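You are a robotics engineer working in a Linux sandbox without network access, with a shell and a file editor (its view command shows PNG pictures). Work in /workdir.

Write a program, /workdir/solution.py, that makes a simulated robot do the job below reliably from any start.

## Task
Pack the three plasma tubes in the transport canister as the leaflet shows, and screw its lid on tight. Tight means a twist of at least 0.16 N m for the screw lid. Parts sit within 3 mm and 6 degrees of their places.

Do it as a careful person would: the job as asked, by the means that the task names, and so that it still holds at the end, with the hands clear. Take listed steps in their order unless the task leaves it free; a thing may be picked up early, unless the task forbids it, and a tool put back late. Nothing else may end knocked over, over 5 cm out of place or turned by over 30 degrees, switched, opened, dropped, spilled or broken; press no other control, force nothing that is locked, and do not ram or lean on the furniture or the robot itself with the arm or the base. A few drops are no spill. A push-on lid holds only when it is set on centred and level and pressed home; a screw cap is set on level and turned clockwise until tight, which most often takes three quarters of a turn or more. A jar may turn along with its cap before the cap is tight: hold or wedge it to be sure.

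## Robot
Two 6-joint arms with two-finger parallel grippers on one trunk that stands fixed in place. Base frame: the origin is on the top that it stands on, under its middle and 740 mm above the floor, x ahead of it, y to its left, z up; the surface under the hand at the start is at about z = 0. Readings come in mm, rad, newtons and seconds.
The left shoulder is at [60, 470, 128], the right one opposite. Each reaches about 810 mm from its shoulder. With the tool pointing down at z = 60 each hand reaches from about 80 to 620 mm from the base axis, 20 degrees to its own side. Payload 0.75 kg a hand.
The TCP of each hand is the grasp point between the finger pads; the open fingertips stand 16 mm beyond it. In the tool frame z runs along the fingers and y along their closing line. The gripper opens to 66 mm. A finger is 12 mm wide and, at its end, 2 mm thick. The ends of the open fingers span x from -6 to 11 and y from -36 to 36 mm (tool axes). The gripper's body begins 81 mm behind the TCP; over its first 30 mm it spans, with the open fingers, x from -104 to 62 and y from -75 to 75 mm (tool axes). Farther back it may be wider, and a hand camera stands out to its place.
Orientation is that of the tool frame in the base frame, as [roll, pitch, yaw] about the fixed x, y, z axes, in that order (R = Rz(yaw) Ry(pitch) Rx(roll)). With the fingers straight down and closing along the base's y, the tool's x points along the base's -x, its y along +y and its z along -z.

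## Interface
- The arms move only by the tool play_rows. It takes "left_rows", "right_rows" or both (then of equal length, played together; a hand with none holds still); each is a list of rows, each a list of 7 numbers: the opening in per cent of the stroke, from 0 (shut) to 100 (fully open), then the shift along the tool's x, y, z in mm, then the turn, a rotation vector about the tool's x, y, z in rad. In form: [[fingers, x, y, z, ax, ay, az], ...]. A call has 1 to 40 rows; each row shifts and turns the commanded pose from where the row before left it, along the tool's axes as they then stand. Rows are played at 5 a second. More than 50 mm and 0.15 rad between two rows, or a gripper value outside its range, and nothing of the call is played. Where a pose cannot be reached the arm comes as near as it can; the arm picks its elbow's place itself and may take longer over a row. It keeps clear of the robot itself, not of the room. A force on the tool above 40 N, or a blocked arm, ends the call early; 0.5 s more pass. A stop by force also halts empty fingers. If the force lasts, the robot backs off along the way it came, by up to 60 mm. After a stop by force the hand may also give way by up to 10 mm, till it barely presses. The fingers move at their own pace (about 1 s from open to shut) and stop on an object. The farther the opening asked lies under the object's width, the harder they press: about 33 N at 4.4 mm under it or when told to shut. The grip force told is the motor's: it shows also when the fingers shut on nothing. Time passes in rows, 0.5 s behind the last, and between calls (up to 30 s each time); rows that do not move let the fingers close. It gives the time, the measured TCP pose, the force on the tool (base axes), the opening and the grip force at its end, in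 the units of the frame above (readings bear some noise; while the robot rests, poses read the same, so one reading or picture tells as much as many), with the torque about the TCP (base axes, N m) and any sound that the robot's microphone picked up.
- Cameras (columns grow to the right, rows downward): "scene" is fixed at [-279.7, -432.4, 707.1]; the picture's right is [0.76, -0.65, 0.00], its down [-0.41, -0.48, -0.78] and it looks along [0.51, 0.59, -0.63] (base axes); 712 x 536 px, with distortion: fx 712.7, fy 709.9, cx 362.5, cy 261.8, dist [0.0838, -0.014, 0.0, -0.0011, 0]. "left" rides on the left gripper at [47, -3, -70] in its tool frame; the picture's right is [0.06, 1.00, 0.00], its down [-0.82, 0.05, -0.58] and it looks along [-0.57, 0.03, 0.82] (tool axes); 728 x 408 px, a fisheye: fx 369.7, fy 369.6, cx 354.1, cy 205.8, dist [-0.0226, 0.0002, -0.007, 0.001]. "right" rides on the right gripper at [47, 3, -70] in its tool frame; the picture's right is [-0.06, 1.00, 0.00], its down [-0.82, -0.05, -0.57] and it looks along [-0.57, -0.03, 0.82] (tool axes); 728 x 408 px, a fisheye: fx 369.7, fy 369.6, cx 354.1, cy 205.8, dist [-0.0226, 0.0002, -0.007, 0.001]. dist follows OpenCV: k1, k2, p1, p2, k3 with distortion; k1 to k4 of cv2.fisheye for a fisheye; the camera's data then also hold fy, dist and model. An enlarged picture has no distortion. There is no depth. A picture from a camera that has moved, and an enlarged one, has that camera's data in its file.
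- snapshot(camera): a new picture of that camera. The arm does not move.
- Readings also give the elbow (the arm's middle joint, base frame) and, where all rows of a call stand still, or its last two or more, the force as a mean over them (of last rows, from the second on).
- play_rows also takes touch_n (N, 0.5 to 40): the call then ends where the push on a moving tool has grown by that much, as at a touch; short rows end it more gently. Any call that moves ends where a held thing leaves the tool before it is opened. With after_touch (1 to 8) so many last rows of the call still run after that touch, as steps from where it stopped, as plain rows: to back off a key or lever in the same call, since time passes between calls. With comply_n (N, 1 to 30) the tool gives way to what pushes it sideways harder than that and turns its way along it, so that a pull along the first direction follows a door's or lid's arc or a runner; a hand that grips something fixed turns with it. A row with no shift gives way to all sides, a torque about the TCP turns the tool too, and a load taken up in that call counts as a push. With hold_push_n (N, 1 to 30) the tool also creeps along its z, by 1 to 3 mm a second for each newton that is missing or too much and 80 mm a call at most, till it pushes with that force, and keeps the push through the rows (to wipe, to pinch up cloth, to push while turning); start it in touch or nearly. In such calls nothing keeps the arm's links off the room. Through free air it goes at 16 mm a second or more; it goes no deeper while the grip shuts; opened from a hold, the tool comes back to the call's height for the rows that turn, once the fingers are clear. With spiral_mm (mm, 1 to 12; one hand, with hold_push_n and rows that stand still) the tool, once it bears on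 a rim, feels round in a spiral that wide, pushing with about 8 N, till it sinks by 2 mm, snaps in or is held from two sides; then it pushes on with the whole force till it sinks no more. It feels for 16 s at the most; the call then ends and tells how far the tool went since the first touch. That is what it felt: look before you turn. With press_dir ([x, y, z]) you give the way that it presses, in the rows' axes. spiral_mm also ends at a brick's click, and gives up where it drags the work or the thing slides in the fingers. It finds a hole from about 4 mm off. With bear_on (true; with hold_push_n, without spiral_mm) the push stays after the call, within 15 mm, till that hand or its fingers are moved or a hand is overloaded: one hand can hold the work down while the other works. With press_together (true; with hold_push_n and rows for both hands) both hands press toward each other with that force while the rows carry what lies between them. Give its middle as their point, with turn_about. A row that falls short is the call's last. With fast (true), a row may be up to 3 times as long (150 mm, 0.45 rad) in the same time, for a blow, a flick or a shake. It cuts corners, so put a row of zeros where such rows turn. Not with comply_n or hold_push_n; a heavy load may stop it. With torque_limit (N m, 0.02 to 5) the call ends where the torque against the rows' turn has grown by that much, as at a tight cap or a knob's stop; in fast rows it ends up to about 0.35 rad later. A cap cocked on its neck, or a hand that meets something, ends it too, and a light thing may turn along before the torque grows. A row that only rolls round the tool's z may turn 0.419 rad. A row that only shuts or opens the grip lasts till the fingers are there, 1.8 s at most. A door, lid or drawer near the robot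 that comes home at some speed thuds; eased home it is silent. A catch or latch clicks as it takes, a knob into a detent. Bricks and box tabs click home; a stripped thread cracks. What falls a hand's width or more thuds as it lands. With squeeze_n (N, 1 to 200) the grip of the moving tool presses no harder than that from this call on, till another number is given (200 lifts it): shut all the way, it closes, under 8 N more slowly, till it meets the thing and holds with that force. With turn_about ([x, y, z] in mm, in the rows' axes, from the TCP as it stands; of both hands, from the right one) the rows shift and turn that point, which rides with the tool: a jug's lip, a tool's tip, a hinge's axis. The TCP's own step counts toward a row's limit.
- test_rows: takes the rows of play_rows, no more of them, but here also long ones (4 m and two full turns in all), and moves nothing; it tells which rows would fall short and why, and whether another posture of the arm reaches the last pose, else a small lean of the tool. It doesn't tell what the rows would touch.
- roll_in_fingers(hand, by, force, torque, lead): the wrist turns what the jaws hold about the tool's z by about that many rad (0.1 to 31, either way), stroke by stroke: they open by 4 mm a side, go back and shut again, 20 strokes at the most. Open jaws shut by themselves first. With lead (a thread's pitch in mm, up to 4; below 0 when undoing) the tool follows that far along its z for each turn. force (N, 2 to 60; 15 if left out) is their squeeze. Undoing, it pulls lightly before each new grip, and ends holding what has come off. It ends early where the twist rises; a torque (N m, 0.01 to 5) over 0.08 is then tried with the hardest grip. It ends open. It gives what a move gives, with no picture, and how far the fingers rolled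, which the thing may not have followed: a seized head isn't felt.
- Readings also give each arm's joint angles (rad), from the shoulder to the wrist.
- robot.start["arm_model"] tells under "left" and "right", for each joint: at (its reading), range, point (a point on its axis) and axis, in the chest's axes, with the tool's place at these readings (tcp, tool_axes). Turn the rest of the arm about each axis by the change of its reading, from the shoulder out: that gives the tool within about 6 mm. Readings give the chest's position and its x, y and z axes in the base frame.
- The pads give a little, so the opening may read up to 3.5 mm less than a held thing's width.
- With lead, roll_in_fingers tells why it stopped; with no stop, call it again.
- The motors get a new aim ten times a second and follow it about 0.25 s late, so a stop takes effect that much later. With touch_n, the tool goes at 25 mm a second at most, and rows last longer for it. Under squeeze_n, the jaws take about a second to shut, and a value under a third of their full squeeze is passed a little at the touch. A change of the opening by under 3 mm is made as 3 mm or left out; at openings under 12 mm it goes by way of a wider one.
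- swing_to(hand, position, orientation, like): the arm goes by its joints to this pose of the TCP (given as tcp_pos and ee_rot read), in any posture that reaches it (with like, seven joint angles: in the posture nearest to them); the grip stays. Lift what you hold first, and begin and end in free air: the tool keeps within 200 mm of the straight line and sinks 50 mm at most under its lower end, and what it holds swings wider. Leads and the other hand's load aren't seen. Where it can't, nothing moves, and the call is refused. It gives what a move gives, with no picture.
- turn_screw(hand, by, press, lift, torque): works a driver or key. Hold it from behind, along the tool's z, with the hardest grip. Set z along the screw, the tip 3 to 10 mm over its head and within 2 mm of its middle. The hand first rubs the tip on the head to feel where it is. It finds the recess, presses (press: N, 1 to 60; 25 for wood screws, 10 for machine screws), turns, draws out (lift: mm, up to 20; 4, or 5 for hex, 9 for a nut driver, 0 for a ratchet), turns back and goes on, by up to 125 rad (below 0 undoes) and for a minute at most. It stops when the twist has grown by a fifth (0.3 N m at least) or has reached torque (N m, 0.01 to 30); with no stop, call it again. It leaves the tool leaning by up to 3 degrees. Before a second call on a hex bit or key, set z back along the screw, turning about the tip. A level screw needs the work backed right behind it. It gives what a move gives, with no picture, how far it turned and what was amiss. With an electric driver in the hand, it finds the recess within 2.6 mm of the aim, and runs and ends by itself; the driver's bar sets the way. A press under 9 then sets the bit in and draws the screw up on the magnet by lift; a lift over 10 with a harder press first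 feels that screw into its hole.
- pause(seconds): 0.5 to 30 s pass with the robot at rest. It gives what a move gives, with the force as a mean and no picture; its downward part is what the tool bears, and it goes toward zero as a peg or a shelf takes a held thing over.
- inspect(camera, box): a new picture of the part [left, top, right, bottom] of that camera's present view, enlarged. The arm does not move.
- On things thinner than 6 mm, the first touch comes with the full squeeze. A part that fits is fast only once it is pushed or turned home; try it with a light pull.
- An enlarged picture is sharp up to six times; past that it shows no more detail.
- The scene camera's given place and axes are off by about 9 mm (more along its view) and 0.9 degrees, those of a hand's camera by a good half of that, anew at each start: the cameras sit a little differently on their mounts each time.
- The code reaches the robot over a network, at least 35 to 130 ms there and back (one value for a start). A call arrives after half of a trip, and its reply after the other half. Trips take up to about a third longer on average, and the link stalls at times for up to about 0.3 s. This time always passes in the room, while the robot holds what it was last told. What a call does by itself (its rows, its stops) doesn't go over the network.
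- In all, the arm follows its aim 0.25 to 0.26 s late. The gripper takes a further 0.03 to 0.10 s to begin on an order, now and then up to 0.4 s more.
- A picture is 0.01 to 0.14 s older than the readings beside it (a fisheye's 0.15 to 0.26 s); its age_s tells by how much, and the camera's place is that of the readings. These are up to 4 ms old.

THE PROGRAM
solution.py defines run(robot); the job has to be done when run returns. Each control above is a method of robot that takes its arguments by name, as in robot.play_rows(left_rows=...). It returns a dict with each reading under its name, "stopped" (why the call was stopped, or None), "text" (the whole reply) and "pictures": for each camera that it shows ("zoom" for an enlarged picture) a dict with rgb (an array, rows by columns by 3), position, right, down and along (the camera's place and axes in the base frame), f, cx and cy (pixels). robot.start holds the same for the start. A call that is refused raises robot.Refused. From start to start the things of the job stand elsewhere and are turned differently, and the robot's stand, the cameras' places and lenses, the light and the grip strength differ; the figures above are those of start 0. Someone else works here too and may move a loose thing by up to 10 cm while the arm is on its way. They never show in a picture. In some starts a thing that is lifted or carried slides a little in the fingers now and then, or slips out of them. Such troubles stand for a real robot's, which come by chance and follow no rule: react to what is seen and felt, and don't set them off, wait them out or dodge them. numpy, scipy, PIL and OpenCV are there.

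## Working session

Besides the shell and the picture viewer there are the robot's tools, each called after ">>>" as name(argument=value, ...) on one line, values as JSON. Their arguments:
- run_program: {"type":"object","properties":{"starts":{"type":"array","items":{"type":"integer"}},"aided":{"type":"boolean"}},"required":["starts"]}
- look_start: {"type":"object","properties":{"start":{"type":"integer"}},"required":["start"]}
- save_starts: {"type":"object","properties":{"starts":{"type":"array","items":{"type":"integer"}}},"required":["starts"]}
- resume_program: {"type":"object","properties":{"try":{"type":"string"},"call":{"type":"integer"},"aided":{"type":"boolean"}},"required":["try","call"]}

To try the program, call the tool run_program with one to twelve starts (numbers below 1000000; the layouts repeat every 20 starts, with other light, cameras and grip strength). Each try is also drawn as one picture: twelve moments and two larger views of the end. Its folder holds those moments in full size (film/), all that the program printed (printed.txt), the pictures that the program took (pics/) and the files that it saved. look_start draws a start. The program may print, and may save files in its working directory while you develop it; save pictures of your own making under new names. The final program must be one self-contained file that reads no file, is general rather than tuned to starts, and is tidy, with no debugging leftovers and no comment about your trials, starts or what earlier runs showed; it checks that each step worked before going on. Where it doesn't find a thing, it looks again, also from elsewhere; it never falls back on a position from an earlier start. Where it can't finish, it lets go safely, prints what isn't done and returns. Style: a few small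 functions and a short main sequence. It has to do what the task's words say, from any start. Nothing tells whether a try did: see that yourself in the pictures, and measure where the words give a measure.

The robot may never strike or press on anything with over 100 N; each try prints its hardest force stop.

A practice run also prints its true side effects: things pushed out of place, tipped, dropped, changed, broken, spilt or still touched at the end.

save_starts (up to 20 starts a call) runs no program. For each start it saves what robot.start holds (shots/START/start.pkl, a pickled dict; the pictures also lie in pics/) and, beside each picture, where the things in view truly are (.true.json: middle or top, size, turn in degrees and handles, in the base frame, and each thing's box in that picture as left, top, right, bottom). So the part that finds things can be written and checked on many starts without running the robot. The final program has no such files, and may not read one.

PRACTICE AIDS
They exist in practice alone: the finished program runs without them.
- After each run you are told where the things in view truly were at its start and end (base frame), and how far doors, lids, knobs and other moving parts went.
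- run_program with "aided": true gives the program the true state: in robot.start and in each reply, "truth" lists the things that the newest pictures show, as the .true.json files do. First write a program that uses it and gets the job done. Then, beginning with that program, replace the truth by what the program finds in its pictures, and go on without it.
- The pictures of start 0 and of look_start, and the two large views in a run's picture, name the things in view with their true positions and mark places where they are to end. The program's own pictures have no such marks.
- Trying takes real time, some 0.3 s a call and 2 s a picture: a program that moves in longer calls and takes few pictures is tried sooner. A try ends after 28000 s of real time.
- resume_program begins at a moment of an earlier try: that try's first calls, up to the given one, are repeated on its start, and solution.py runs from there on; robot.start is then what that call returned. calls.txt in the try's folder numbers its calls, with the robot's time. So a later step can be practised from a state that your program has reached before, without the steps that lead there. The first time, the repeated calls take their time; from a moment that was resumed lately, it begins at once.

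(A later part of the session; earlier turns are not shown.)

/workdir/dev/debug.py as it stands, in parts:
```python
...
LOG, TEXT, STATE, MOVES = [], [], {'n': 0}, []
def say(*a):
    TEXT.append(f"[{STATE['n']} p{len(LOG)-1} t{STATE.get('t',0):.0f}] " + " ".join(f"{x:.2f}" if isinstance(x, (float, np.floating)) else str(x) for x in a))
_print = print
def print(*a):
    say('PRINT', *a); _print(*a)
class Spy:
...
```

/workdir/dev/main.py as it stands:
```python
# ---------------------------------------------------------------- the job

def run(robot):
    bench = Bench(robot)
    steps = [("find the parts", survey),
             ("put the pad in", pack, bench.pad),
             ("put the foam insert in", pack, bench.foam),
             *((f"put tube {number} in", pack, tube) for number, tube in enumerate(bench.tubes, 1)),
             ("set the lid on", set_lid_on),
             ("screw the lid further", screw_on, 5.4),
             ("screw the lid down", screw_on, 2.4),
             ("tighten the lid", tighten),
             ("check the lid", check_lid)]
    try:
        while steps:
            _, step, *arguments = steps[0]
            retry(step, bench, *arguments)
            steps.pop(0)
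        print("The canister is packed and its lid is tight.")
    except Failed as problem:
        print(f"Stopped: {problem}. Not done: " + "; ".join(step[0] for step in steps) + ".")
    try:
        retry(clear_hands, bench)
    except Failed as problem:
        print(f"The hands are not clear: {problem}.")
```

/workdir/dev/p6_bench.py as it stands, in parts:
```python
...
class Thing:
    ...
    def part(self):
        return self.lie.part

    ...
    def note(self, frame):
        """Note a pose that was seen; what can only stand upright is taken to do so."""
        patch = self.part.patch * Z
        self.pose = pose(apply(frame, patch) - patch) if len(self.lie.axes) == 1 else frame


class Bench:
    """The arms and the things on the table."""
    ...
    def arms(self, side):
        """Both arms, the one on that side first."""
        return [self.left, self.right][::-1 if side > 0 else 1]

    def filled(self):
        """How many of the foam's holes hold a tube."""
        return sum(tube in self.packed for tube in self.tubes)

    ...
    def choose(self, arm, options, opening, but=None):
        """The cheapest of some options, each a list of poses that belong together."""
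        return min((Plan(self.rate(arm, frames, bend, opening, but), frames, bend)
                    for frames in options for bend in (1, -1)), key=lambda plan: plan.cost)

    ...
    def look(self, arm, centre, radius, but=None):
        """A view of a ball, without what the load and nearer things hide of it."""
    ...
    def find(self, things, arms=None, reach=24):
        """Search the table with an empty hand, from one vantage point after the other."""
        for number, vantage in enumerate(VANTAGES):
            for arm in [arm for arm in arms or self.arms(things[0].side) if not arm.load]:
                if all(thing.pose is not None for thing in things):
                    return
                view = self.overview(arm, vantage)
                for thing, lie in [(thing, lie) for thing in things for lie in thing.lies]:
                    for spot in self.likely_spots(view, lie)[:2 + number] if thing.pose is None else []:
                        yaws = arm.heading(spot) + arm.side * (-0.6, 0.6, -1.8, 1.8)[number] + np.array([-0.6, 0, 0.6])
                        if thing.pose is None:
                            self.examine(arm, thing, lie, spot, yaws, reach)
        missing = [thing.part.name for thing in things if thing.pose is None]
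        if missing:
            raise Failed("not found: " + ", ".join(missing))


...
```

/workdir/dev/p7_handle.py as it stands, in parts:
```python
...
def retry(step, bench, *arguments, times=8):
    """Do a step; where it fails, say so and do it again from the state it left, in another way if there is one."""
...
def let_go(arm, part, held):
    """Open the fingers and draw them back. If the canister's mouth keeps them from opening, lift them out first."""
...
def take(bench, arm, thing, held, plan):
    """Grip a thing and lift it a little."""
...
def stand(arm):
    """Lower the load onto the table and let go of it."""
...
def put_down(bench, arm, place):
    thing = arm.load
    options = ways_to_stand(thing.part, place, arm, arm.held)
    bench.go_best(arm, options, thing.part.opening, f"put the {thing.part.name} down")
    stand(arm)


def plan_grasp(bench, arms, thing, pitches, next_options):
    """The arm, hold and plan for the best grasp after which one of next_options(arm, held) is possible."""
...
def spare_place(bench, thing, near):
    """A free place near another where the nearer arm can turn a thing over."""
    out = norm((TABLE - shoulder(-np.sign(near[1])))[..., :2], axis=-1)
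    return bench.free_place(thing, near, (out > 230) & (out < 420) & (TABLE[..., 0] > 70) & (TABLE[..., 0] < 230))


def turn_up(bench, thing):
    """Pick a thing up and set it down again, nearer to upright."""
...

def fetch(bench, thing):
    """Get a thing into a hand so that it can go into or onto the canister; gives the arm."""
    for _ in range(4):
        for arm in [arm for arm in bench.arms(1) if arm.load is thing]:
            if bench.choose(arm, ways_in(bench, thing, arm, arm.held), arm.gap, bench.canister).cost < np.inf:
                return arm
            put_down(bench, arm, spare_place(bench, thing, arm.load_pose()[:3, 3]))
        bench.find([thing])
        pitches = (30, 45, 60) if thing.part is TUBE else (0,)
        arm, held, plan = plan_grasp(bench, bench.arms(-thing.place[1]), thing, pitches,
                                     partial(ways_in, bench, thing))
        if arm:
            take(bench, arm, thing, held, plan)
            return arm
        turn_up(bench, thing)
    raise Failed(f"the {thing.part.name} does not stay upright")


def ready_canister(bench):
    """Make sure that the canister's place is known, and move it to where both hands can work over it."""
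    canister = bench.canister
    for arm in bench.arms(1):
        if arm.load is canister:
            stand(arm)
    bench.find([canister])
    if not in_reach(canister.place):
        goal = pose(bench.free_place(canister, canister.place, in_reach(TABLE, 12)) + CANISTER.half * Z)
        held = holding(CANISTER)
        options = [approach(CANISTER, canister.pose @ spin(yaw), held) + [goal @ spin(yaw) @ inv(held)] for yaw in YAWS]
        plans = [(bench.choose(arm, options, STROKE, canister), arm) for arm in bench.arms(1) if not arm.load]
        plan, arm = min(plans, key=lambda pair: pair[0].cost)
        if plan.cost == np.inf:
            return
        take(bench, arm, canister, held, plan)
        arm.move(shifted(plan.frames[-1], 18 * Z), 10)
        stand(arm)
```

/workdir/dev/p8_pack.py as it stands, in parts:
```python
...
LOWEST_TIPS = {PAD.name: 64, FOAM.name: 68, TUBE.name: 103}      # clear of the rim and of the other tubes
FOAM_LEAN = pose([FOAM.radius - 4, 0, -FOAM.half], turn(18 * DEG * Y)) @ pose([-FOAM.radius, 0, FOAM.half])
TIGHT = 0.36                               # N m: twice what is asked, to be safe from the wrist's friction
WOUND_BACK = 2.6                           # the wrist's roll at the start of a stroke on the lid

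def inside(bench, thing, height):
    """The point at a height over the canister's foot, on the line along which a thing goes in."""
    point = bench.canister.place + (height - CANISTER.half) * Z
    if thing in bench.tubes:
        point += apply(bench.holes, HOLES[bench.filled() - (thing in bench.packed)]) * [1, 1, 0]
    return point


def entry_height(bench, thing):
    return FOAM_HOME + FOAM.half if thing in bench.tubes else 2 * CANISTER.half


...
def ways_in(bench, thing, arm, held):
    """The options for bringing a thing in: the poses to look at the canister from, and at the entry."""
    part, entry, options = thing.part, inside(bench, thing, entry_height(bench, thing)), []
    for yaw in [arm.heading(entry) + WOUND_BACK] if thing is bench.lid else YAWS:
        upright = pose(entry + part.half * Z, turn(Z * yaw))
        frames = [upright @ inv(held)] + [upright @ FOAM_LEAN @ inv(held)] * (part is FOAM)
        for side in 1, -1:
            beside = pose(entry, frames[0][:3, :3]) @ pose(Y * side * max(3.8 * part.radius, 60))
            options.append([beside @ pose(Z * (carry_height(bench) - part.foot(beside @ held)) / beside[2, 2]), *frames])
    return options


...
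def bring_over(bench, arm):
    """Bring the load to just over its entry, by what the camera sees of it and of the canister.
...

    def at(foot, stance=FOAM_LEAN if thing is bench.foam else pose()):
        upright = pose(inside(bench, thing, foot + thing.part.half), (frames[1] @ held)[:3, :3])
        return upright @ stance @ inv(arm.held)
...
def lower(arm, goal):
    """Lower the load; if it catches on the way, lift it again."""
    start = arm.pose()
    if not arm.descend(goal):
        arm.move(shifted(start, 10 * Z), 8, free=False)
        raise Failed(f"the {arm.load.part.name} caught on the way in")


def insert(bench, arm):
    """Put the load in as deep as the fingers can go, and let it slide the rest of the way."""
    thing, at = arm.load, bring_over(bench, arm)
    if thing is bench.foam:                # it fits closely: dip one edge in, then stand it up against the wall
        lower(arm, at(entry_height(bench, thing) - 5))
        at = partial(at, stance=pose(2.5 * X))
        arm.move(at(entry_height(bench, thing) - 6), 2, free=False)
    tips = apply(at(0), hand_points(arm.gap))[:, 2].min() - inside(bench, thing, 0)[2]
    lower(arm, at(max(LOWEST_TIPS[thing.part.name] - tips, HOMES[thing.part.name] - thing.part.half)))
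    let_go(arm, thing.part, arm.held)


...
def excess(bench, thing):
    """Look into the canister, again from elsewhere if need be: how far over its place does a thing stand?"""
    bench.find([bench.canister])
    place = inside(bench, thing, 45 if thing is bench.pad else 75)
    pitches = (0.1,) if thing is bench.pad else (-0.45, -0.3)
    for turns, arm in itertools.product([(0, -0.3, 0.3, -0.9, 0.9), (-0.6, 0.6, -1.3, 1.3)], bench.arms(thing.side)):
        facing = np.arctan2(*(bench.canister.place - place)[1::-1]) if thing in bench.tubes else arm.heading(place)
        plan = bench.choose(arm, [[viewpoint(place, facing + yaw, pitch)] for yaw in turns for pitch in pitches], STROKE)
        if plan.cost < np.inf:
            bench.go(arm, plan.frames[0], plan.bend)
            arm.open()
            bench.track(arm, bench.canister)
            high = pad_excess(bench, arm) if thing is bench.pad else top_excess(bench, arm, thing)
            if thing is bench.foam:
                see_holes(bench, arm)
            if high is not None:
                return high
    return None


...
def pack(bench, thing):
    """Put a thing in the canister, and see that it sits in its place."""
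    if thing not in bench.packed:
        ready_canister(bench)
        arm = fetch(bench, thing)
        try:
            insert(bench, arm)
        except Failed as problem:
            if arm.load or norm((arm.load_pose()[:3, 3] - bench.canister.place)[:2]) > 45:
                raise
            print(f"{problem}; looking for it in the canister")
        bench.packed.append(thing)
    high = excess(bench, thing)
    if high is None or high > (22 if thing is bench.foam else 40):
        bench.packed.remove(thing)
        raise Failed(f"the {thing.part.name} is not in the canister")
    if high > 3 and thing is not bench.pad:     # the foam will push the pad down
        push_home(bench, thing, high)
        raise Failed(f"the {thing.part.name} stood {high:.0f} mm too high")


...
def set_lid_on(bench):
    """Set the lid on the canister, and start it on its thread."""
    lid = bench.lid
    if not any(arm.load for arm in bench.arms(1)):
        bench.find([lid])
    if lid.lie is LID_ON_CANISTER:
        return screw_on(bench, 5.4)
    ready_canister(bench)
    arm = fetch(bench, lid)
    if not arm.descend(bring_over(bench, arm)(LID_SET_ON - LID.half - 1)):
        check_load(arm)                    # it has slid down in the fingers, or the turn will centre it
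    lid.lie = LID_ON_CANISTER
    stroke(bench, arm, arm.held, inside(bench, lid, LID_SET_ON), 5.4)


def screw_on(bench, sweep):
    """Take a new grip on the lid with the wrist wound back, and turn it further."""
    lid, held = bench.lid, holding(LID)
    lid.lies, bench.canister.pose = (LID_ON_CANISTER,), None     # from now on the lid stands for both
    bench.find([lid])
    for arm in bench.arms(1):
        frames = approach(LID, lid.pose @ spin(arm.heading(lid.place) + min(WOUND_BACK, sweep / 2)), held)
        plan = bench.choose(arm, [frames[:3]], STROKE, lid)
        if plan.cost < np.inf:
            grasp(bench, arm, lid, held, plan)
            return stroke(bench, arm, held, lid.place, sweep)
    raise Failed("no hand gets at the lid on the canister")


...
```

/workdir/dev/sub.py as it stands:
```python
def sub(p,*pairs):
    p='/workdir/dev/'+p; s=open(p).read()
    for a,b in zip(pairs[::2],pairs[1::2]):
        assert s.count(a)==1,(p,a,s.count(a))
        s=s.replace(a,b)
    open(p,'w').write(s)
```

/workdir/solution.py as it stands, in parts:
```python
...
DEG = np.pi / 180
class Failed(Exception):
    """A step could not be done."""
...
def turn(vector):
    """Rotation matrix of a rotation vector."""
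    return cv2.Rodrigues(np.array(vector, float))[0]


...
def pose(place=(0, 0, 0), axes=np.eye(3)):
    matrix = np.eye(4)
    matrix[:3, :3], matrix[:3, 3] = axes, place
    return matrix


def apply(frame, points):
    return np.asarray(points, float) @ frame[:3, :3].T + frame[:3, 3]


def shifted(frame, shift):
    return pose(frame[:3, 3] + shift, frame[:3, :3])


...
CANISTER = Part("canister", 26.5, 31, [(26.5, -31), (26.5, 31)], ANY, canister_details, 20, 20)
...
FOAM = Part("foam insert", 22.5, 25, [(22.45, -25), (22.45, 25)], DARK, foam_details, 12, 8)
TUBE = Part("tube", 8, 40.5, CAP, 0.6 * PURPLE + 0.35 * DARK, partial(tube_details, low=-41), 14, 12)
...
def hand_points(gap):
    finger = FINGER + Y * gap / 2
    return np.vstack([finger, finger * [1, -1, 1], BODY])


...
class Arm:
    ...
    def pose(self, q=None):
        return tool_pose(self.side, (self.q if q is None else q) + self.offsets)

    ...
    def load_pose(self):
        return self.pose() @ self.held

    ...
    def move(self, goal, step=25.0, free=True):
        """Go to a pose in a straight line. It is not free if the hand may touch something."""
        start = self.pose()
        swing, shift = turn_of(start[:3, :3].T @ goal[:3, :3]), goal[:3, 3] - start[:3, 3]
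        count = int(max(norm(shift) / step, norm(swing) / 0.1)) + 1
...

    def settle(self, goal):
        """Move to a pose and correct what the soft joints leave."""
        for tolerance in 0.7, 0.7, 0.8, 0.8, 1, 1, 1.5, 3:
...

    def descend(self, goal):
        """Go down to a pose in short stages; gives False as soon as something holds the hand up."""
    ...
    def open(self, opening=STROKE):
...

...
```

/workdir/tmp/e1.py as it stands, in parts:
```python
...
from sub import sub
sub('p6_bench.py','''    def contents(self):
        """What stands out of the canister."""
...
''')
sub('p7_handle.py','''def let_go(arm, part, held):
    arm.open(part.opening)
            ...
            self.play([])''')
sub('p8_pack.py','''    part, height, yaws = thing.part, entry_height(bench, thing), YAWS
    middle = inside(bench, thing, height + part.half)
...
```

```bash
cd /workdir/dev; mkdir -p old4; cp p[0-9]_*.py main.py old4/; python3 - <<'EOF'
from sub import sub
sub('p8_pack.py',
'''FOAM_LEAN = pose([FOAM.radius - 4, 0, -FOAM.half], turn(18 * DEG * Y)) @ pose([-FOAM.radius, 0, FOAM.half])
''', '',
'''def inside(bench, thing, height):''',
'''def foam_stance(lean=18, shift=-4.5):
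    """The foam, leaning by so many degrees on one edge of its foot and shifted toward that edge."""
    edge = pose([FOAM.radius, 0, -FOAM.half])
    return shifted(edge, shift * X) @ pose(axes=turn(lean * DEG * Y)) @ inv(edge)


def inside(bench, thing, height):''',
'upright @ FOAM_LEAN @ inv(held)', 'upright @ foam_stance() @ inv(held)',
'stance=FOAM_LEAN if', 'stance=foam_stance() if',
'''        at = partial(at, stance=pose(2.5 * X))
        arm.move(at(entry_height(bench, thing) - 6), 2, free=False)
''',
'''        for stance in foam_stance(12, 1.5), foam_stance(0, 4):
            at = partial(at, stance=stance)
            arm.move(at(entry_height(bench, thing) - 5), 1.5, free=False)
''',
'''    bench.find([bench.canister])
    place = inside(bench, thing, 45''',
'''    try:
        bench.find([bench.canister])
    except Failed:
        return None                        # the thing may lie on the canister and hide it
    place = inside(bench, thing, 45''',
'''        ready_canister(bench)
        arm = fetch(bench, thing)
''', '''        arm = fetch(bench, thing)
''',
'''    if not any(arm.load for arm in bench.arms(1)):
        bench.find([lid])
''', '''    bench.find([lid])
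''',
'''    ready_canister(bench)
    arm = fetch(bench, lid)
''', '''    arm = fetch(bench, lid)
''')
src = open('p7_handle.py').read()
a, b = src.index('def fetch('), src.index('def ready_canister(')
src = src[:a] + src[b:].rstrip('\n') + '''


def fetch(bench, thing):
    """Get a thing into a hand so that it can go into or onto the canister; gives the arm."""
    for _ in range(4):
        bench.find([thing])
        arm = bench.holder(thing)
        if arm or not thing.lie.perched:
            ready_canister(bench)
        elif bench.canister.pose is None:
            bench.canister.note(pose(thing.place * [1, 1, 0] + CANISTER.half * Z))
        if arm:
            if bench.choose(arm, ways_in(bench, thing, arm, arm.held), arm.gap, bench.canister).cost < np.inf:
                return arm
            put_down(bench, arm, spare_place(bench, thing, arm.load_pose()[:3, 3]))
        pitches = (30, 45, 60) if thing.part is TUBE else (0,)
        arm, held, plan = plan_grasp(bench, bench.arms(-thing.place[1]), thing, pitches,
                                     partial(ways_in, bench, thing))
        if arm:
            take(bench, arm, thing, held, plan)
            return arm
        turn_up(bench, thing)
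    raise Failed(f"the {thing.part.name} does not stay upright")


'''
open('p7_handle.py', 'w').write(src)
sub('p7_handle.py', '''    for arm in bench.arms(1):
        if arm.load is canister:
            stand(arm)
''', '''    if bench.holder(canister):
        stand(bench.holder(canister))
''')
sub('p6_bench.py', '''    def filled(self):''', '''    def holder(self, thing):
        """The arm that holds a thing, if one does."""
        return next((arm for arm in self.arms(1) if arm.load is thing), None)

    def filled(self):''',
'''        """Search the table with an empty hand, from one vantage point after the other."""
''', '''        """Search the table with an empty hand, from one vantage point after the other."""
        things = [thing for thing in things if not self.holder(thing)]
        if not things:
            return
''')
EOF
cat > main_foam.py <<'EOF'

def run(robot):
    bench = Bench(robot)
    retry(survey, bench); retry(pack, bench, bench.pad)
    rng = np.random.default_rng(int(abs(robot.start['left_tcp_pos'][0]) * 10))
    thing = bench.foam
    def trial(bench, mode, e):
        arm = fetch(bench, thing)
        at0 = bring_over(bench, arm)
        def at(foot, stance):
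            return at0(foot, shifted(stance, e))
        top = entry_height(bench, thing)
        first = foam_stance() if mode else foam_stance(18, -4)
        arm.settle(at(top + 4, first))
        lower(arm, at(top - 5, first))
        if mode:
            for stance in foam_stance(12, 1.5), foam_stance(0, 4):
                arm.move(at(top - 5, stance), 1.5, free=False)
        else:
            stance = foam_stance(0, 2.5)
            arm.move(at(top - 6, stance), 2, free=False)
        tips = apply(at(0, stance), hand_points(arm.gap))[:, 2].min() - inside(bench, thing, 0)[2]
        ok = arm.descend(at(68 - tips, stance))
        arm.look(bench.canister.place + 30 * Z, 60)
        T = {t['name']: t for t in STATE['truth']}
        f, c = T.get('foam insert'), T.get('transport canister')
        caught = not ok or f['centre'][2] > 66 or f['tilt'] > 8
        say('TRIAL', 'new' if mode else 'old', e, 'CAUGHT' if caught else 'in', ok, f and (f['centre'], f['tilt']), c and (c['centre'], c['tilt']), STATE['read'][arm.name + '_ft_force'])
        if caught and ok:
            let_go(arm, FOAM, arm.held)
        else:
            arm.move(shifted(arm.pose(), 50 * Z), 6, free=False)
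    try:
        for i in range(6):
            e = np.array([rng.choice([-3, -1.5, 0, 2.5]), rng.choice([-2, 0, 2]), rng.choice([-2, 0, 2])], float)
            for mode in 1, 0:
                retry(trial, bench, mode, e, times=4)
    except Failed as p:
        say('GAVE UP', p)
EOF
cd ..; sed -i "s/^_print = print/_print = print\nQUIET = False/; s/say('PRINT', \*a); _print(\*a)/say('PRINT', *a); QUIET or _print(*a)/" dev/debug.py; dev/build.sh dev/main_foam.py; echo "QUIET = True" >> solution.py; grep -n "def find" -A22 dev/p6_bench.py | head -30
```

```text
1722 solution.py
247:    def find(self, things, arms=None, reach=24):
248-        """Search the table with an empty hand, from one vantage point after the other."""
249-        things = [thing for thing in things if not self.holder(thing)]
250-        if not things:
251-            return
252-        for number, vantage in enumerate(VANTAGES):
253-            for arm in [arm for arm in arms or self.arms(things[0].side) if not arm.load]:
254-                if all(thing.pose is not None for thing in things):
255-                    return
256-                view = self.overview(arm, vantage)
257-                for thing, lie in [(thing, lie) for thing in things for lie in thing.lies]:
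258-                    for spot in self.likely_spots(view, lie)[:2 + number] if thing.pose is None else []:
259-                        yaws = arm.heading(spot) + arm.side * (-0.6, 0.6, -1.8, 1.8)[number] + np.array([-0.6, 0, 0.6])
260-                        if thing.pose is None:
261-                            self.examine(arm, thing, lie, spot, yaws, reach)
262-        missing = [thing.part.name for thing in things if thing.pose is None]
263-        if missing:
264-            raise Failed("not found: " + ", ".join(missing))
265-
266-
267-def viewpoint(place, yaw, pitch, height=150):
268-    """A pose of the tool from which its camera sees a place well."""
269-    axes = downward(yaw, pitch)
```

>>> run_program(starts=[20,25,22,16,10,19,3,8], aided=true)

```text
start 20: the program ran to its end; ended at 651 s after 363 calls; force stops 0; side effects: tc foam is still touched; picture: runs/042_start20/film.png
truly, at the start (base frame, mm): transport canister middle [179.0, 17.0, 31.0], turned -112.0 degrees; absorbent pad middle [112.0, 249.0, 18.0], turned -91.0 degrees; foam insert middle [262.0, 267.0, 25.0], turned 132.0 degrees; plasma tube middle [110.0, 179.0, 51.0], turned -91.0 degrees; plasma tube middle [150.0, 178.0, 51.0], turned -91.0 degrees; plasma tube middle [190.0, 177.0, 51.0], turned -91.0 degrees; screw lid middle [245.0, -232.0, 30.0], turned 177.0 degrees; canister leaflet middle [429.0, -20.0, 133.0], turned -111.0 degrees; lid board middle [142.0, -187.0, 7.0], turned -99.0 degrees; tube board middle [146.0, 218.0, 19.0], turned -91.0 degrees
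truly, at the end (base frame, mm): transport canister middle [127.0, 37.0, 31.0], turned -122.0 degrees; absorbent pad middle [128.0, 37.0, 12.0], turned -116.0 degrees; foam insert middle [128.0, 39.0, 101.0], turned 104.0 degrees; plasma tube middle [110.0, 179.0, 51.0], turned -91.0 degrees; plasma tube middle [150.0, 178.0, 51.0], turned -91.0 degrees; plasma tube middle [190.0, 177.0, 51.0], turned -91.0 degrees; screw lid middle [245.0, -232.0, 30.0], turned 177.0 degrees; tube board middle [146.0, 218.0, 19.0], turned -91.0 degrees; lid board middle [142.0, -187.0, 7.0], turned -99.0 degrees; canister leaflet middle [429.0, -20.0, 133.0], turned -111.0 degrees

start 25: the program ran to its end; ended at 756 s after 410 calls; force stops 0; side effects: tc foam is still touched; picture: runs/042_start25/film.png
truly, at the start (base frame, mm): transport canister middle [112.0, -29.0, 31.0], turned -83.0 degrees; absorbent pad middle [55.0, 135.0, 15.0], turned 136.0 degrees; foam insert middle [173.0, 279.0, 25.0], turned 34.0 degrees; plasma tube middle [112.0, 108.0, 51.0], turned -96.0 degrees; plasma tube middle [151.0, 104.0, 51.0], turned -96.0 degrees; plasma tube middle [191.0, 100.0, 51.0], turned -96.0 degrees; screw lid middle [78.0, -293.0, 37.0], turned -110.0 degrees; canister leaflet middle [380.0, 60.0, 133.0], turned -91.0 degrees; tube board middle [151.0, 144.0, 19.0], turned -96.0 degrees; lid board middle [29.0, -246.0, 7.0], turned -81.0 degrees
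truly, at the end (base frame, mm): transport canister middle [131.0, -19.0, 31.0], turned -83.0 degrees; absorbent pad middle [131.0, -18.0, 12.0], turned 147.0 degrees; foam insert middle [128.0, -17.0, 100.0], turned 28.0 degrees; plasma tube middle [112.0, 108.0, 51.0], turned -96.0 degrees; plasma tube middle [151.0, 104.0, 51.0], turned -96.0 degrees; plasma tube middle [191.0, 100.0, 51.0], turned -96.0 degrees; screw lid middle [78.0, -293.0, 37.0], turned -110.0 degrees; tube board middle [151.0, 144.0, 19.0], turned -96.0 degrees; canister leaflet middle [380.0, 60.0, 133.0], turned -91.0 degrees; lid board middle [29.0, -246.0, 7.0], turned -81.0 degrees

start 22: the program ran to its end; ended at 716 s after 392 calls; force stops 0; side effects: tc foam is still touched; picture: runs/042_start22/film.png
truly, at the start (base frame, mm): transport canister middle [101.0, -89.0, 31.0], turned -127.0 degrees; absorbent pad middle [43.0, 230.0, 18.0], turned 20.0 degrees; foam insert middle [175.0, 271.0, 30.0], turned -48.0 degrees; plasma tube middle [88.0, 132.0, 51.0], turned -87.0 degrees; plasma tube middle [128.0, 134.0, 51.0], turned -87.0 degrees; plasma tube middle [168.0, 136.0, 51.0], turned -87.0 degrees; screw lid middle [131.0, -206.0, 34.0], turned -111.0 degrees; canister leaflet middle [355.0, -152.0, 133.0], turned -84.0 degrees; tube board middle [121.0, 174.0, 19.0], turned -87.0 degrees; lid board middle [51.0, -278.0, 7.0], turned -78.0 degrees
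truly, at the end (base frame, mm): transport canister middle [106.0, -42.0, 31.0], turned -118.0 degrees; absorbent pad middle [106.0, -42.0, 12.0], turned 44.0 degrees; foam insert middle [107.0, -43.0, 103.0], turned 150.0 degrees; plasma tube middle [88.0, 132.0, 51.0], turned -87.0 degrees; plasma tube middle [128.0, 134.0, 51.0], turned -87.0 degrees; plasma tube middle [168.0, 136.0, 51.0], turned -87.0 degrees; screw lid middle [131.0, -206.0, 34.0], turned -111.0 degrees; tube board middle [121.0, 173.0, 19.0], turned -87.0 degrees; canister leaflet middle [355.0, -152.0, 133.0], turned -84.0 degrees; lid board middle [51.0, -278.0, 7.0], turned -78.0 degrees

start 16: the program ran to its end; ended at 833 s after 436 calls; force stops 0; side effects: none; picture: runs/042_start16/film.png
truly, at the start (base frame, mm): transport canister middle [140.0, 2.0, 31.0], turned -104.0 degrees; absorbent pad middle [85.0, 229.0, 18.0], turned -82.0 degrees; foam insert middle [269.0, 235.0, 25.0], turned -66.0 degrees; plasma tube middle [95.0, 160.0, 51.0], turned -82.0 degrees; plasma tube middle [135.0, 165.0, 51.0], turned -82.0 degrees; plasma tube middle [174.0, 171.0, 51.0], turned -82.0 degrees; screw lid middle [89.0, -220.0, 41.0], turned -30.0 degrees; canister leaflet middle [383.0, -36.0, 133.0], turned -96.0 degrees; tube board middle [124.0, 204.0, 19.0], turned -82.0 degrees; lid board middle [114.0, -198.0, 7.0], turned -76.0 degrees
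truly, at the end (base frame, mm): transport canister middle [158.0, -15.0, 31.0], turned -108.0 degrees; absorbent pad middle [158.0, -15.0, 12.0], turned -71.0 degrees; foam insert middle [164.0, -16.0, 79.0], turned -176.0 degrees; plasma tube middle [95.0, 160.0, 51.0], turned -82.0 degrees; plasma tube middle [135.0, 165.0, 51.0], turned -82.0 degrees; plasma tube middle [174.0, 171.0, 51.0], turned -82.0 degrees; screw lid middle [89.0, -220.0, 41.0], turned -30.0 degrees; canister leaflet middle [383.0, -36.0, 133.0], turned -96.0 degrees; lid board middle [114.0, -198.0, 7.0], turned -76.0 degrees; tube board middle [124.0, 204.0, 19.0], turned -82.0 degrees

start 10: the program ran to its end; ended at 815 s after 412 calls; force stops 0; side effects: tc foam is still touched; picture: runs/042_start10/film.png
truly, at the start (base frame, mm): transport canister middle [184.0, 6.0, 31.0], turned -82.0 degrees; absorbent pad middle [77.0, 278.0, 18.0], turned 103.0 degrees; foam insert middle [258.0, 293.0, 25.0], turned 90.0 degrees; plasma tube middle [113.0, 170.0, 51.0], turned -90.0 degrees; plasma tube middle [153.0, 170.0, 51.0], turned -90.0 degrees; plasma tube middle [193.0, 170.0, 51.0], turned -90.0 degrees; screw lid middle [173.0, -202.0, 36.0], turned 42.0 degrees; canister leaflet middle [401.0, -25.0, 133.0], turned -96.0 degrees; lid board middle [98.0, -176.0, 7.0], turned -75.0 degrees; tube board middle [148.0, 210.0, 19.0], turned -90.0 degrees
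truly, at the end (base frame, mm): transport canister middle [194.0, 17.0, 31.0], turned -86.0 degrees; absorbent pad middle [194.0, 16.0, 12.0], turned 135.0 degrees; foam insert middle [194.0, 18.0, 102.0], turned 119.0 degrees; plasma tube middle [113.0, 170.0, 51.0], turned -90.0 degrees; plasma tube middle [153.0, 170.0, 51.0], turned -90.0 degrees; plasma tube middle [193.0, 170.0, 51.0], turned -90.0 degrees; screw lid middle [173.0, -202.0, 36.0], turned 42.0 degrees; canister leaflet middle [401.0, -25.0, 133.0], turned -96.0 degrees; tube board middle [148.0, 210.0, 19.0], turned -90.0 degrees; lid board middle [98.0, -176.0, 7.0], turned -75.0 degrees

start 19: the program ran to its end; ended at 698 s after 383 calls; force stops 0; side effects: none; picture: runs/042_start19/film.png
truly, at the start (base frame, mm): transport canister middle [134.0, 26.0, 31.0], turned -62.0 degrees; absorbent pad middle [7.0, 259.0, 16.0], turned 173.0 degrees; foam insert middle [200.0, 306.0, 25.0], turned 158.0 degrees; plasma tube middle [63.0, 170.0, 51.0], turned -90.0 degrees; plasma tube middle [103.0, 170.0, 51.0], turned -90.0 degrees; plasma tube middle [143.0, 170.0, 51.0], turned -90.0 degrees; screw lid middle [49.0, -191.0, 35.0], turned -135.0 degrees; canister leaflet middle [370.0, 83.0, 133.0], turned -95.0 degrees
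truly, at the end (base frame, mm): transport canister middle [179.0, 7.0, 31.0], turned -64.0 degrees; foam insert middle [182.0, 12.0, 79.0], turned -132.0 degrees; plasma tube middle [63.0, 170.0, 51.0], turned -90.0 degrees; plasma tube middle [103.0, 170.0, 51.0], turned -90.0 degrees; plasma tube middle [143.0, 170.0, 51.0], turned -90.0 degrees; screw lid middle [49.0, -191.0, 35.0], turned -135.0 degrees; canister leaflet middle [370.0, 83.0, 133.0], turned -95.0 degrees; lid board middle [127.0, -142.0, 7.0], turned -98.0 degrees; tube board middle [98.0, 210.0, 19.0], turned -90.0 degrees

start 3: the program ran to its end; ended at 1476 s after 651 calls; force stops 0; side effects: none; picture: runs/042_start3/film.png
truly, at the start (base frame, mm): transport canister middle [117.0, -16.0, 31.0], turned -97.0 degrees; absorbent pad middle [20.0, 264.0, 18.0], turned 94.0 degrees; foam insert middle [203.0, 276.0, 30.0], turned 45.0 degrees; plasma tube middle [63.0, 170.0, 51.0], turned -90.0 degrees; plasma tube middle [103.0, 170.0, 51.0], turned -90.0 degrees; plasma tube middle [143.0, 170.0, 51.0], turned -90.0 degrees; screw lid middle [160.0, -145.0, 38.0], turned -35.0 degrees; tube board middle [98.0, 210.0, 19.0], turned -90.0 degrees; canister leaflet middle [399.0, 15.0, 133.0], turned -106.0 degrees
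truly, at the end (base frame, mm): transport canister middle [115.0, -31.0, 31.0], turned -96.0 degrees; absorbent pad middle [116.0, -31.0, 12.0], turned 121.0 degrees; foam insert middle [114.0, -31.0, 45.0], turned 70.0 degrees; plasma tube middle [63.0, 170.0, 51.0], turned -90.0 degrees; plasma tube middle [103.0, 170.0, 51.0], turned -90.0 degrees; plasma tube middle [143.0, 170.0, 51.0], turned -90.0 degrees; screw lid middle [160.0, -145.0, 38.0], turned -35.0 degrees; lid board middle [108.0, -186.0, 7.0], turned -123.0 degrees; tube board middle [98.0, 210.0, 19.0], turned -90.0 degrees; canister leaflet middle [449.0, 6.0, 133.0], turned -94.0 degrees

start 8: the program ran to its end; ended at 639 s after 355 calls; force stops 0; side effects: tc foam is still touched; picture: runs/042_start8/film.png
truly, at the start (base frame, mm): transport canister middle [162.0, 31.0, 31.0], turned -67.0 degrees; absorbent pad middle [141.0, 259.0, 17.0], turned 109.0 degrees; foam insert middle [274.0, 290.0, 25.0], turned 178.0 degrees; plasma tube middle [64.0, 152.0, 51.0], turned -102.0 degrees; plasma tube middle [103.0, 144.0, 51.0], turned -102.0 degrees; plasma tube middle [142.0, 136.0, 51.0], turned -102.0 degrees; screw lid middle [167.0, -134.0, 30.0], turned 175.0 degrees; canister leaflet middle [452.0, -41.0, 133.0], turned -77.0 degrees; lid board middle [146.0, -223.0, 7.0], turned -95.0 degrees; tube board middle [106.0, 184.0, 19.0], turned -102.0 degrees
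truly, at the end (base frame, mm): transport canister middle [121.0, 46.0, 31.0], turned -74.0 degrees; absorbent pad middle [122.0, 46.0, 12.0], turned 41.0 degrees; foam insert middle [120.0, 44.0, 107.0], turned 150.0 degrees; plasma tube middle [64.0, 152.0, 51.0], turned -102.0 degrees; plasma tube middle [103.0, 144.0, 51.0], turned -102.0 degrees; plasma tube middle [142.0, 136.0, 51.0], turned -102.0 degrees; screw lid middle [167.0, -134.0, 30.0], turned 175.0 degrees; tube board middle [106.0, 184.0, 19.0], turned -102.0 degrees; lid board middle [146.0, -223.0, 7.0], turned -95.0 degrees; canister leaflet middle [452.0, -41.0, 133.0], turned -77.0 degrees
```

```bash
cd /workdir; for r in runs/042_*; do echo $r; grep -E 'TRIAL|PRINT|GAVE|Trace' $r/say.txt | cut -c1-150; done
```

```text
runs/042_start10
[136 p39 t289] TRIAL new [-1.5  2.  -2. ] in True ([182.0, 2.0, 53.0], 0) ([182.0, 4.0, 31.0], 0) [0.5, -0.1, 3.9]
[155 p42 t324] TRIAL old [-1.5  2.  -2. ] in True ([182.0, 2.0, 54.0], 0) ([183.0, 4.0, 31.0], 0) [1.5, -1.8, 4.5]
[177 p45 t364] TRIAL new [-1.5  2.   0. ] in True ([180.0, 1.0, 52.0], 3) ([179.0, 2.0, 31.0], 0) [0.3, -1.3, 4.8]
[194 p48 t396] TRIAL old [-1.5  2.   0. ] CAUGHT True ([189.0, 2.0, 74.0], 43) ([194.0, 3.0, 31.0], 0) [0.8, -2.3, 7.2]
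[243 p56 t492] TRIAL new [-1.5  2.   0. ] in True ([192.0, 2.0, 48.0], 0) ([191.0, 2.0, 31.0], 0) [0.2, -1.2, 4.6]
[260 p59 t523] TRIAL old [-1.5  2.   0. ] in True ([194.0, 2.0, 52.0], 5) ([195.0, 3.0, 32.0], 1) [1.5, -1.8, 5.1]
[282 p62 t563] TRIAL new [-3. -2.  0.] in True ([193.0, 5.0, 52.0], 0) ([195.0, 3.0, 31.0], 0) [1.6, -1.4, 3.4]
[305 p65 t604] TRIAL old [-3. -2.  0.] CAUGHT True ([207.0, 7.0, 74.0], 47) ([211.0, 8.0, 31.0], 0) [-0.9, -2.6, 9.0]
[346 p73 t694] TRIAL new [2.5 0.  2. ] in True ([205.0, 12.0, 51.0], 0) ([204.0, 11.0, 31.0], 0) [1.7, 3.1, 5.0]
[366 p76 t730] TRIAL old [2.5 0.  2. ] in True ([199.0, 14.0, 51.0], 1) ([200.0, 14.0, 31.0], 0) [1.9, 3.2, 5.5]
[390 p79 t774] TRIAL new [ 0.  0. -2.] in True ([196.0, 17.0, 53.0], 1) ([196.0, 16.0, 31.0], 0) [1.4, 4.2, 5.3]
[411 p82 t812] TRIAL old [ 0.  0. -2.] in True ([194.0, 18.0, 51.0], 0) ([194.0, 17.0, 31.0], 0) [0.7, 2.5, 4.7]
runs/042_start16
[135 p38 t274] TRIAL new [-3.  2. -2.] in True ([138.0, 1.0, 53.0], 1) ([139.0, 2.0, 31.0], 0) [0.4, -2.2, 4.4]
[155 p41 t309] TRIAL old [-3.  2. -2.] CAUGHT True ([145.0, -6.0, 74.0], 41) ([150.0, -8.0, 31.0], 0) [0.3, -3.3, 5.9]
[199 p49 t400] TRIAL new [-3.  0.  2.] in True ([151.0, -8.0, 52.0], 3) ([151.0, -8.0, 31.0], 0) [-0.9, 2.4, 4.7]
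[222 p52 t440] TRIAL old [-3.  0.  2.] in True ([151.0, -8.0, 48.0], 1) ([151.0, -8.0, 31.0], 0) [0.8, 3.7, 4.4]
[245 p55 t479] TRIAL new [-3.  2.  0.] in True ([153.0, -5.0, 49.0], 1) ([153.0, -7.0, 31.0], 0) [0.0, 2.2, 4.5]
[263 p58 t511] TRIAL old [-3.  2.  0.] CAUGHT True ([142.0, -2.0, 74.0], 35) ([137.0, -2.0, 31.0], 0) [-0.5, 1.6, 6.2]
[306 p66 t599] TRIAL new [2.5 0.  2. ] in True ([144.0, 0.0, 55.0], 1) ([144.0, -1.0, 31.0], 0) [0.1, 1.5, 3.9]
[322 p69 t627] TRIAL old [2.5 0.  2. ] CAUGHT False ([158.0, 1.0, 74.0], 33) ([163.0, 0.0, 31.0], 0) [1.1, 3.1, 7.0]
[327 p70 t637] PRINT the foam insert is not where it was in the fingers; trying again
[346 p73 t670] TRIAL new [ 0. -2.  2.] CAUGHT True ([168.0, -10.0, 74.0], 40) ([169.0, -15.0, 31.0], 0) [-1.2, 1.1, 6.4]
[384 p81 t743] TRIAL old [ 0. -2.  2.] in True ([172.0, -17.0, 51.0], 1) ([172.0, -16.0, 31.0], 0) [0.5, -3.9, 4.7]
[410 p84 t788] TRIAL new [-3.  2. -2.] in True ([173.0, -14.0, 50.0], 1) ([173.0, -15.0, 31.0], 0) [0.4, -4.2, 4.7]
[434 p87 t829] TRIAL old [-3.  2. -2.] CAUGHT True ([163.0, -14.0, 74.0], 39) ([158.0, -16.0, 31.0], 0) [0.5, -2.7, 7.6]
runs/042_start19
[145 p38 t294] TRIAL new [2.5 2.  2. ] in True ([141.0, 23.0, 53.0], 1) ([140.0, 22.0, 31.0], 0) [0.4, -1.1, 4.6]
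[169 p41 t334] TRIAL old [2.5 2.  2. ] in True ([145.0, 23.0, 54.0], 1) ([144.0, 22.0, 31.0], 0) [-0.7, -2.7, 4.8]
[196 p44 t379] TRIAL new [ 0. -2.  2.] in True ([150.0, 20.0, 54.0], 2) ([149.0, 21.0, 31.0], 0) [0.8, -1.8, 4.9]
[216 p47 t413] TRIAL old [ 0. -2.  2.] in True ([152.0, 20.0, 54.0], 1) ([152.0, 20.0, 31.0], 0) [0.3, -0.7, 5.8]
[236 p50 t447] TRIAL new [ 0.  2. -2.] in True ([155.0, 24.0, 53.0], 2) ([155.0, 22.0, 31.0], 0) [0.9, 0.1, 3.9]
[257 p53 t482] TRIAL old [ 0.  2. -2.] in True ([158.0, 23.0, 54.0], 3) ([157.0, 23.0, 31.0], 0) [-3.1, 7.9, 0.8]
[277 p56 t517] TRIAL new [2.5 0.  0. ] in True ([165.0, 23.0, 53.0], 2) ([165.0, 22.0, 31.0], 0) [0.0, -0.2, 4.0]
[297 p59 t551] TRIAL old [2.5 0.  0. ] in True ([171.0, 23.0, 53.0], 3) ([171.0, 22.0, 31.0], 0) [-0.4, -1.8, 3.7]
[321 p62 t591] TRIAL new [ 2.5  0.  -2. ] in True ([181.0, 21.0, 53.0], 4) ([182.0, 22.0, 31.0], 0) [-0.1, -1.8, 4.6]
[345 p65 t631] TRIAL old [ 2.5  0.  -2. ] in True ([188.0, 22.0, 49.0], 2) ([188.0, 22.0, 31.0], 0) [0.9, -1.4, 5.4]
[365 p68 t666] TRIAL new [-3.  2.  0.] in True ([187.0, 24.0, 45.0], 0) ([188.0, 23.0, 31.0], 0) [0.5, -1.4, 6.0]
[381 p71 t694] TRIAL old [-3.  2.  0.] CAUGHT True ([181.0, 11.0, 74.0], 43) ([179.0, 7.0, 31.0], 0) [0.1, -0.9, 6.7]
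runs/042_start20
[131 p38 t261] TRIAL new [-1.5  2.   2. ] in True ([177.0, 16.0, 54.0], 0) ([176.0, 17.0, 31.0], 0) [0.1, -1.2, 4.8]
[150 p41 t293] TRIAL old [-1.5  2.   2. ] in True ([174.0, 15.0, 52.0], 0) ([175.0, 17.0, 31.0], 0) [1.6, -3.4, 4.4]
[169 p44 t325] TRIAL new [-1.5 -2.   2. ] in True ([170.0, 19.0, 54.0], 0) ([171.0, 18.0, 31.0], 0) [1.4, -3.0, 5.0]
[190 p47 t360] TRIAL old [-1.5 -2.   2. ] in True ([170.0, 20.0, 53.0], 0) ([169.0, 19.0, 31.0], 0) [1.7, -1.5, 4.9]
[210 p50 t393] TRIAL new [-1.5  2.   0. ] in True ([165.0, 17.0, 53.0], 0) ([166.0, 19.0, 31.0], 0) [-0.1, -1.7, 4.3]
[227 p53 t422] TRIAL old [-1.5  2.   0. ] in True ([165.0, 18.0, 54.0], 0) ([164.0, 19.0, 31.0], 0) [1.0, -2.0, 5.3]
[249 p56 t459] TRIAL new [2.5 0.  0. ] in True ([157.0, 22.0, 53.0], 0) ([157.0, 21.0, 31.0], 0) [2.1, -2.0, 4.9]
[269 p59 t493] TRIAL old [2.5 0.  0. ] in True ([151.0, 23.0, 54.0], 0) ([152.0, 22.0, 31.0], 0) [0.5, -3.1, 5.0]
[295 p62 t536] TRIAL new [2.5 0.  2. ] in True ([144.0, 25.0, 52.0], 0) ([144.0, 25.0, 31.0], 0) [-0.8, -2.7, 4.0]
[315 p65 t569] TRIAL old [2.5 0.  2. ] in True ([139.0, 27.0, 53.0], 0) ([139.0, 27.0, 31.0], 0) [0.4, -2.2, 4.9]
[339 p68 t609] TRIAL new [ 2.5 -2.   2. ] in True ([133.0, 33.0, 54.0], 0) ([132.0, 33.0, 31.0], 0) [0.6, -0.5, 5.4]
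[362 p71 t648] TRIAL old [ 2.5 -2.   2. ] in True ([128.0, 37.0, 51.0], 0) ([127.0, 37.0, 31.0], 0) [-0.2, -1.8, 5.5]
runs/042_start22
[136 p39 t276] TRIAL new [ 2.5 -2.   2. ] in True ([111.0, -31.0, 54.0], 0) ([111.0, -29.0, 31.0], 0) [1.6, -3.7, 5.0]
[157 p42 t311] TRIAL old [ 2.5 -2.   2. ] in True ([118.0, -31.0, 53.0], 1) ([117.0, -30.0, 31.0], 0) [1.2, -1.0, 5.1]
[178 p45 t348] TRIAL new [ 0. -2. -2.] in True ([123.0, -32.0, 54.0], 0) ([122.0, -32.0, 31.0], 0) [-0.2, -2.2, 4.2]
[196 p48 t379] TRIAL old [ 0. -2. -2.] in True ([125.0, -35.0, 54.0], 4) ([124.0, -34.0, 31.0], 1) [0.8, 0.0, 4.5]
[220 p51 t420] TRIAL new [ 2.5 -2.   2. ] in True ([132.0, -36.0, 53.0], 1) ([131.0, -35.0, 31.0], 0) [0.7, -1.0, 3.7]
[235 p53 t446] PRINT the foam insert caught on the way in; trying again
[258 p56 t486] TRIAL old [ 2.5 -2.   2. ] in True ([125.0, -36.0, 54.0], 1) ([126.0, -36.0, 31.0], 0) [-0.2, -3.0, 6.3]
[281 p59 t525] TRIAL new [ 2.5 -2.   0. ] in True ([119.0, -38.0, 52.0], 0) ([120.0, -38.0, 31.0], 0) [0.0, -4.6, 5.0]
[302 p62 t561] TRIAL old [ 2.5 -2.   0. ] in True ([116.0, -40.0, 55.0], 2) ([116.0, -39.0, 31.0], 0) [0.2, -4.0, 5.2]
[325 p65 t601] TRIAL new [ 0. -2.  2.] in True ([112.0, -40.0, 52.0], 1) ([112.0, -40.0, 31.0], 0) [0.5, -5.6, 4.1]
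[351 p68 t644] TRIAL old [ 0. -2.  2.] in True ([110.0, -39.0, 54.0], 2) ([111.0, -41.0, 31.0], 0) [0.6, -4.1, 5.0]
[373 p71 t682] TRIAL new [0. 0. 0.] in True ([107.0, -41.0, 52.0], 1) ([107.0, -42.0, 31.0], 0) [-2.2, 10.4, -0.1]
[391 p74 t713] TRIAL old [0. 0. 0.] in True ([105.0, -43.0, 54.0], 1) ([106.0, -42.0, 31.0], 0) [-0.1, -3.6, 5.7]
runs/042_start25
[76 p29 t169] PRINT the pad is not where it was; trying again
[141 p40 t286] TRIAL new [-3. -2. -2.] in True ([114.0, -32.0, 53.0], 1) ([114.0, -31.0, 31.0], 0) [-0.6, -2.0, 4.6]
[168 p43 t331] TRIAL old [-3. -2. -2.] CAUGHT True ([108.0, -33.0, 75.0], 26) ([102.0, -33.0, 31.0], 0) [1.1, -2.2, 6.5]
[211 p51 t418] TRIAL new [-1.5  0.   2. ] in True ([104.0, -33.0, 56.0], 0) ([104.0, -33.0, 31.0], 0) [0.1, 1.4, 4.9]
[232 p54 t453] TRIAL old [-1.5  0.   2. ] in True ([105.0, -32.0, 55.0], 1) ([105.0, -32.0, 31.0], 0) [0.6, 1.6, 4.5]
[256 p57 t494] TRIAL new [-3. -2.  2.] in True ([107.0, -34.0, 55.0], 1) ([106.0, -32.0, 31.0], 0) [-0.7, 0.3, 4.2]
[276 p60 t527] TRIAL old [-3. -2.  2.] in True ([106.0, -34.0, 48.0], 2) ([105.0, -32.0, 31.0], 0) [-0.4, -2.2, 3.8]
[297 p63 t563] TRIAL new [ 0. -2. -2.] in True ([109.0, -33.0, 48.0], 1) ([109.0, -32.0, 31.0], 0) [-0.1, 1.6, 4.0]
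[319 p66 t599] TRIAL old [ 0. -2. -2.] in True ([112.0, -33.0, 47.0], 0) ([111.0, -32.0, 31.0], 0) [-0.6, 2.0, 4.5]
[344 p69 t642] TRIAL new [ 0.  2. -2.] in True ([114.0, -27.0, 47.0], 0) ([114.0, -30.0, 31.0], 0) [0.9, 1.9, 4.9]
[364 p72 t675] TRIAL old [ 0.  2. -2.] in True ([117.0, -26.0, 46.0], 1) ([117.0, -26.0, 31.0], 0) [-0.3, 1.8, 3.7]
[384 p75 t710] TRIAL new [2.5 2.  0. ] in True ([124.0, -22.0, 48.0], 0) ([124.0, -22.0, 31.0], 0) [0.1, 1.2, 4.2]
[409 p78 t753] TRIAL old [2.5 2.  0. ] in True ([131.0, -18.0, 48.0], 4) ([132.0, -18.0, 31.0], 1) [0.6, 0.4, 5.1]
runs/042_start3
[133 p37 t273] TRIAL new [-3.  0.  0.] in True ([116.0, -15.0, 55.0], 1) ([116.0, -15.0, 31.0], 0) [0.2, -1.7, 4.9]
[155 p40 t309] TRIAL old [-3.  0.  0.] CAUGHT False ([119.0, -20.0, 78.0], 25) ([120.0, -19.0, 34.0], 7) [-0.8, -2.5, 9.3]
[160 p41 t318] PRINT the foam insert is not where it was in the fingers; trying again
[176 p44 t346] TRIAL new [-3.  0.  0.] in True ([116.0, -20.0, 63.0], 0) ([116.0, -19.0, 31.0], 0) [2.0, -2.3, 4.4]
[191 p47 t373] TRIAL old [-3.  0.  0.] CAUGHT False ([118.0, -20.0, 77.0], 21) ([120.0, -18.0, 33.0], 4) [0.4, -1.2, 8.2]
[196 p48 t383] PRINT the foam insert is not where it was in the fingers; trying again
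[214 p51 t412] TRIAL new [-1.5  0.   2. ] in True ([118.0, -20.0, 65.0], 2) ([118.0, -20.0, 31.0], 0) [2.4, -1.1, 4.4]
[231 p54 t442] TRIAL old [-1.5  0.   2. ] in True ([114.0, -24.0, 56.0], 3) ([114.0, -24.0, 31.0], 0) [-1.2, 6.7, 2.1]
[247 p57 t470] TRIAL new [ 2.5  2.  -2. ] CAUGHT False ([113.0, -29.0, 78.0], 18) ([116.0, -25.0, 31.0], 0) [0.1, -0.9, 7.1]
[251 p58 t478] PRINT the foam insert is not where it was in the fingers; trying again
[267 p61 t506] TRIAL old [ 2.5  2.  -2. ] CAUGHT True ([117.0, -32.0, 68.0], 1) ([115.0, -31.0, 31.0], 0) [0.9, -2.0, 3.8]
[362 p100 t737] PRINT not found: foam insert; trying again
[463 p140 t990] PRINT not found: foam insert; trying again
[559 p180 t1232] PRINT not found: foam insert; trying again
[651 p219 t1476] GAVE UP not found: foam insert
runs/042_start8
[131 p38 t262] TRIAL new [ 0.  2. -2.] in True ([157.0, 30.0, 53.0], 0) ([158.0, 32.0, 31.0], 0) [0.1, -1.7, 5.2]
[150 p41 t293] TRIAL old [ 0.  2. -2.] in True ([154.0, 31.0, 55.0], 0) ([155.0, 32.0, 31.0], 0) [-0.4, 0.2, 4.6]
[170 p44 t327] TRIAL new [-1.5  2.  -2. ] in True ([152.0, 31.0, 55.0], 1) ([152.0, 32.0, 31.0], 0) [0.3, -1.9, 5.1]
[187 p47 t356] TRIAL old [-1.5  2.  -2. ] in True ([151.0, 30.0, 57.0], 1) ([152.0, 32.0, 31.0], 0) [0.5, -1.3, 4.9]
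[211 p50 t396] TRIAL new [ 2.5  0.  -2. ] in True ([144.0, 33.0, 57.0], 1) ([145.0, 34.0, 31.0], 0) [-0.7, -2.8, 4.5]
[232 p53 t431] TRIAL old [ 2.5  0.  -2. ] in True ([139.0, 35.0, 56.0], 1) ([140.0, 35.0, 31.0], 0) [-0.3, -1.1, 4.4]
[254 p56 t468] TRIAL new [ 0. -2.  2.] in True ([137.0, 39.0, 56.0], 1) ([136.0, 37.0, 31.0], 0) [-0.4, -1.3, 4.5]
[274 p59 t502] TRIAL old [ 0. -2.  2.] in True ([133.0, 41.0, 54.0], 1) ([134.0, 40.0, 31.0], 0) [0.5, -1.3, 5.7]
[294 p62 t535] TRIAL new [-1.5 -2.   2. ] in True ([132.0, 42.0, 55.0], 1) ([132.0, 41.0, 31.0], 0) [-0.2, -2.0, 5.9]
[314 p65 t569] TRIAL old [-1.5 -2.   2. ] in True ([132.0, 43.0, 56.0], 1) ([131.0, 42.0, 31.0], 0) [0.0, -1.9, 5.3]
[332 p68 t599] TRIAL new [2.5 2.  0. ] in True ([125.0, 43.0, 55.0], 1) ([126.0, 44.0, 31.0], 0) [0.5, -2.5, 5.5]
[354 p71 t636] TRIAL old [2.5 2.  0. ] in True ([119.0, 45.0, 56.0], 1) ([121.0, 46.0, 31.0], 0) [0.6, -1.4, 5.2]
```

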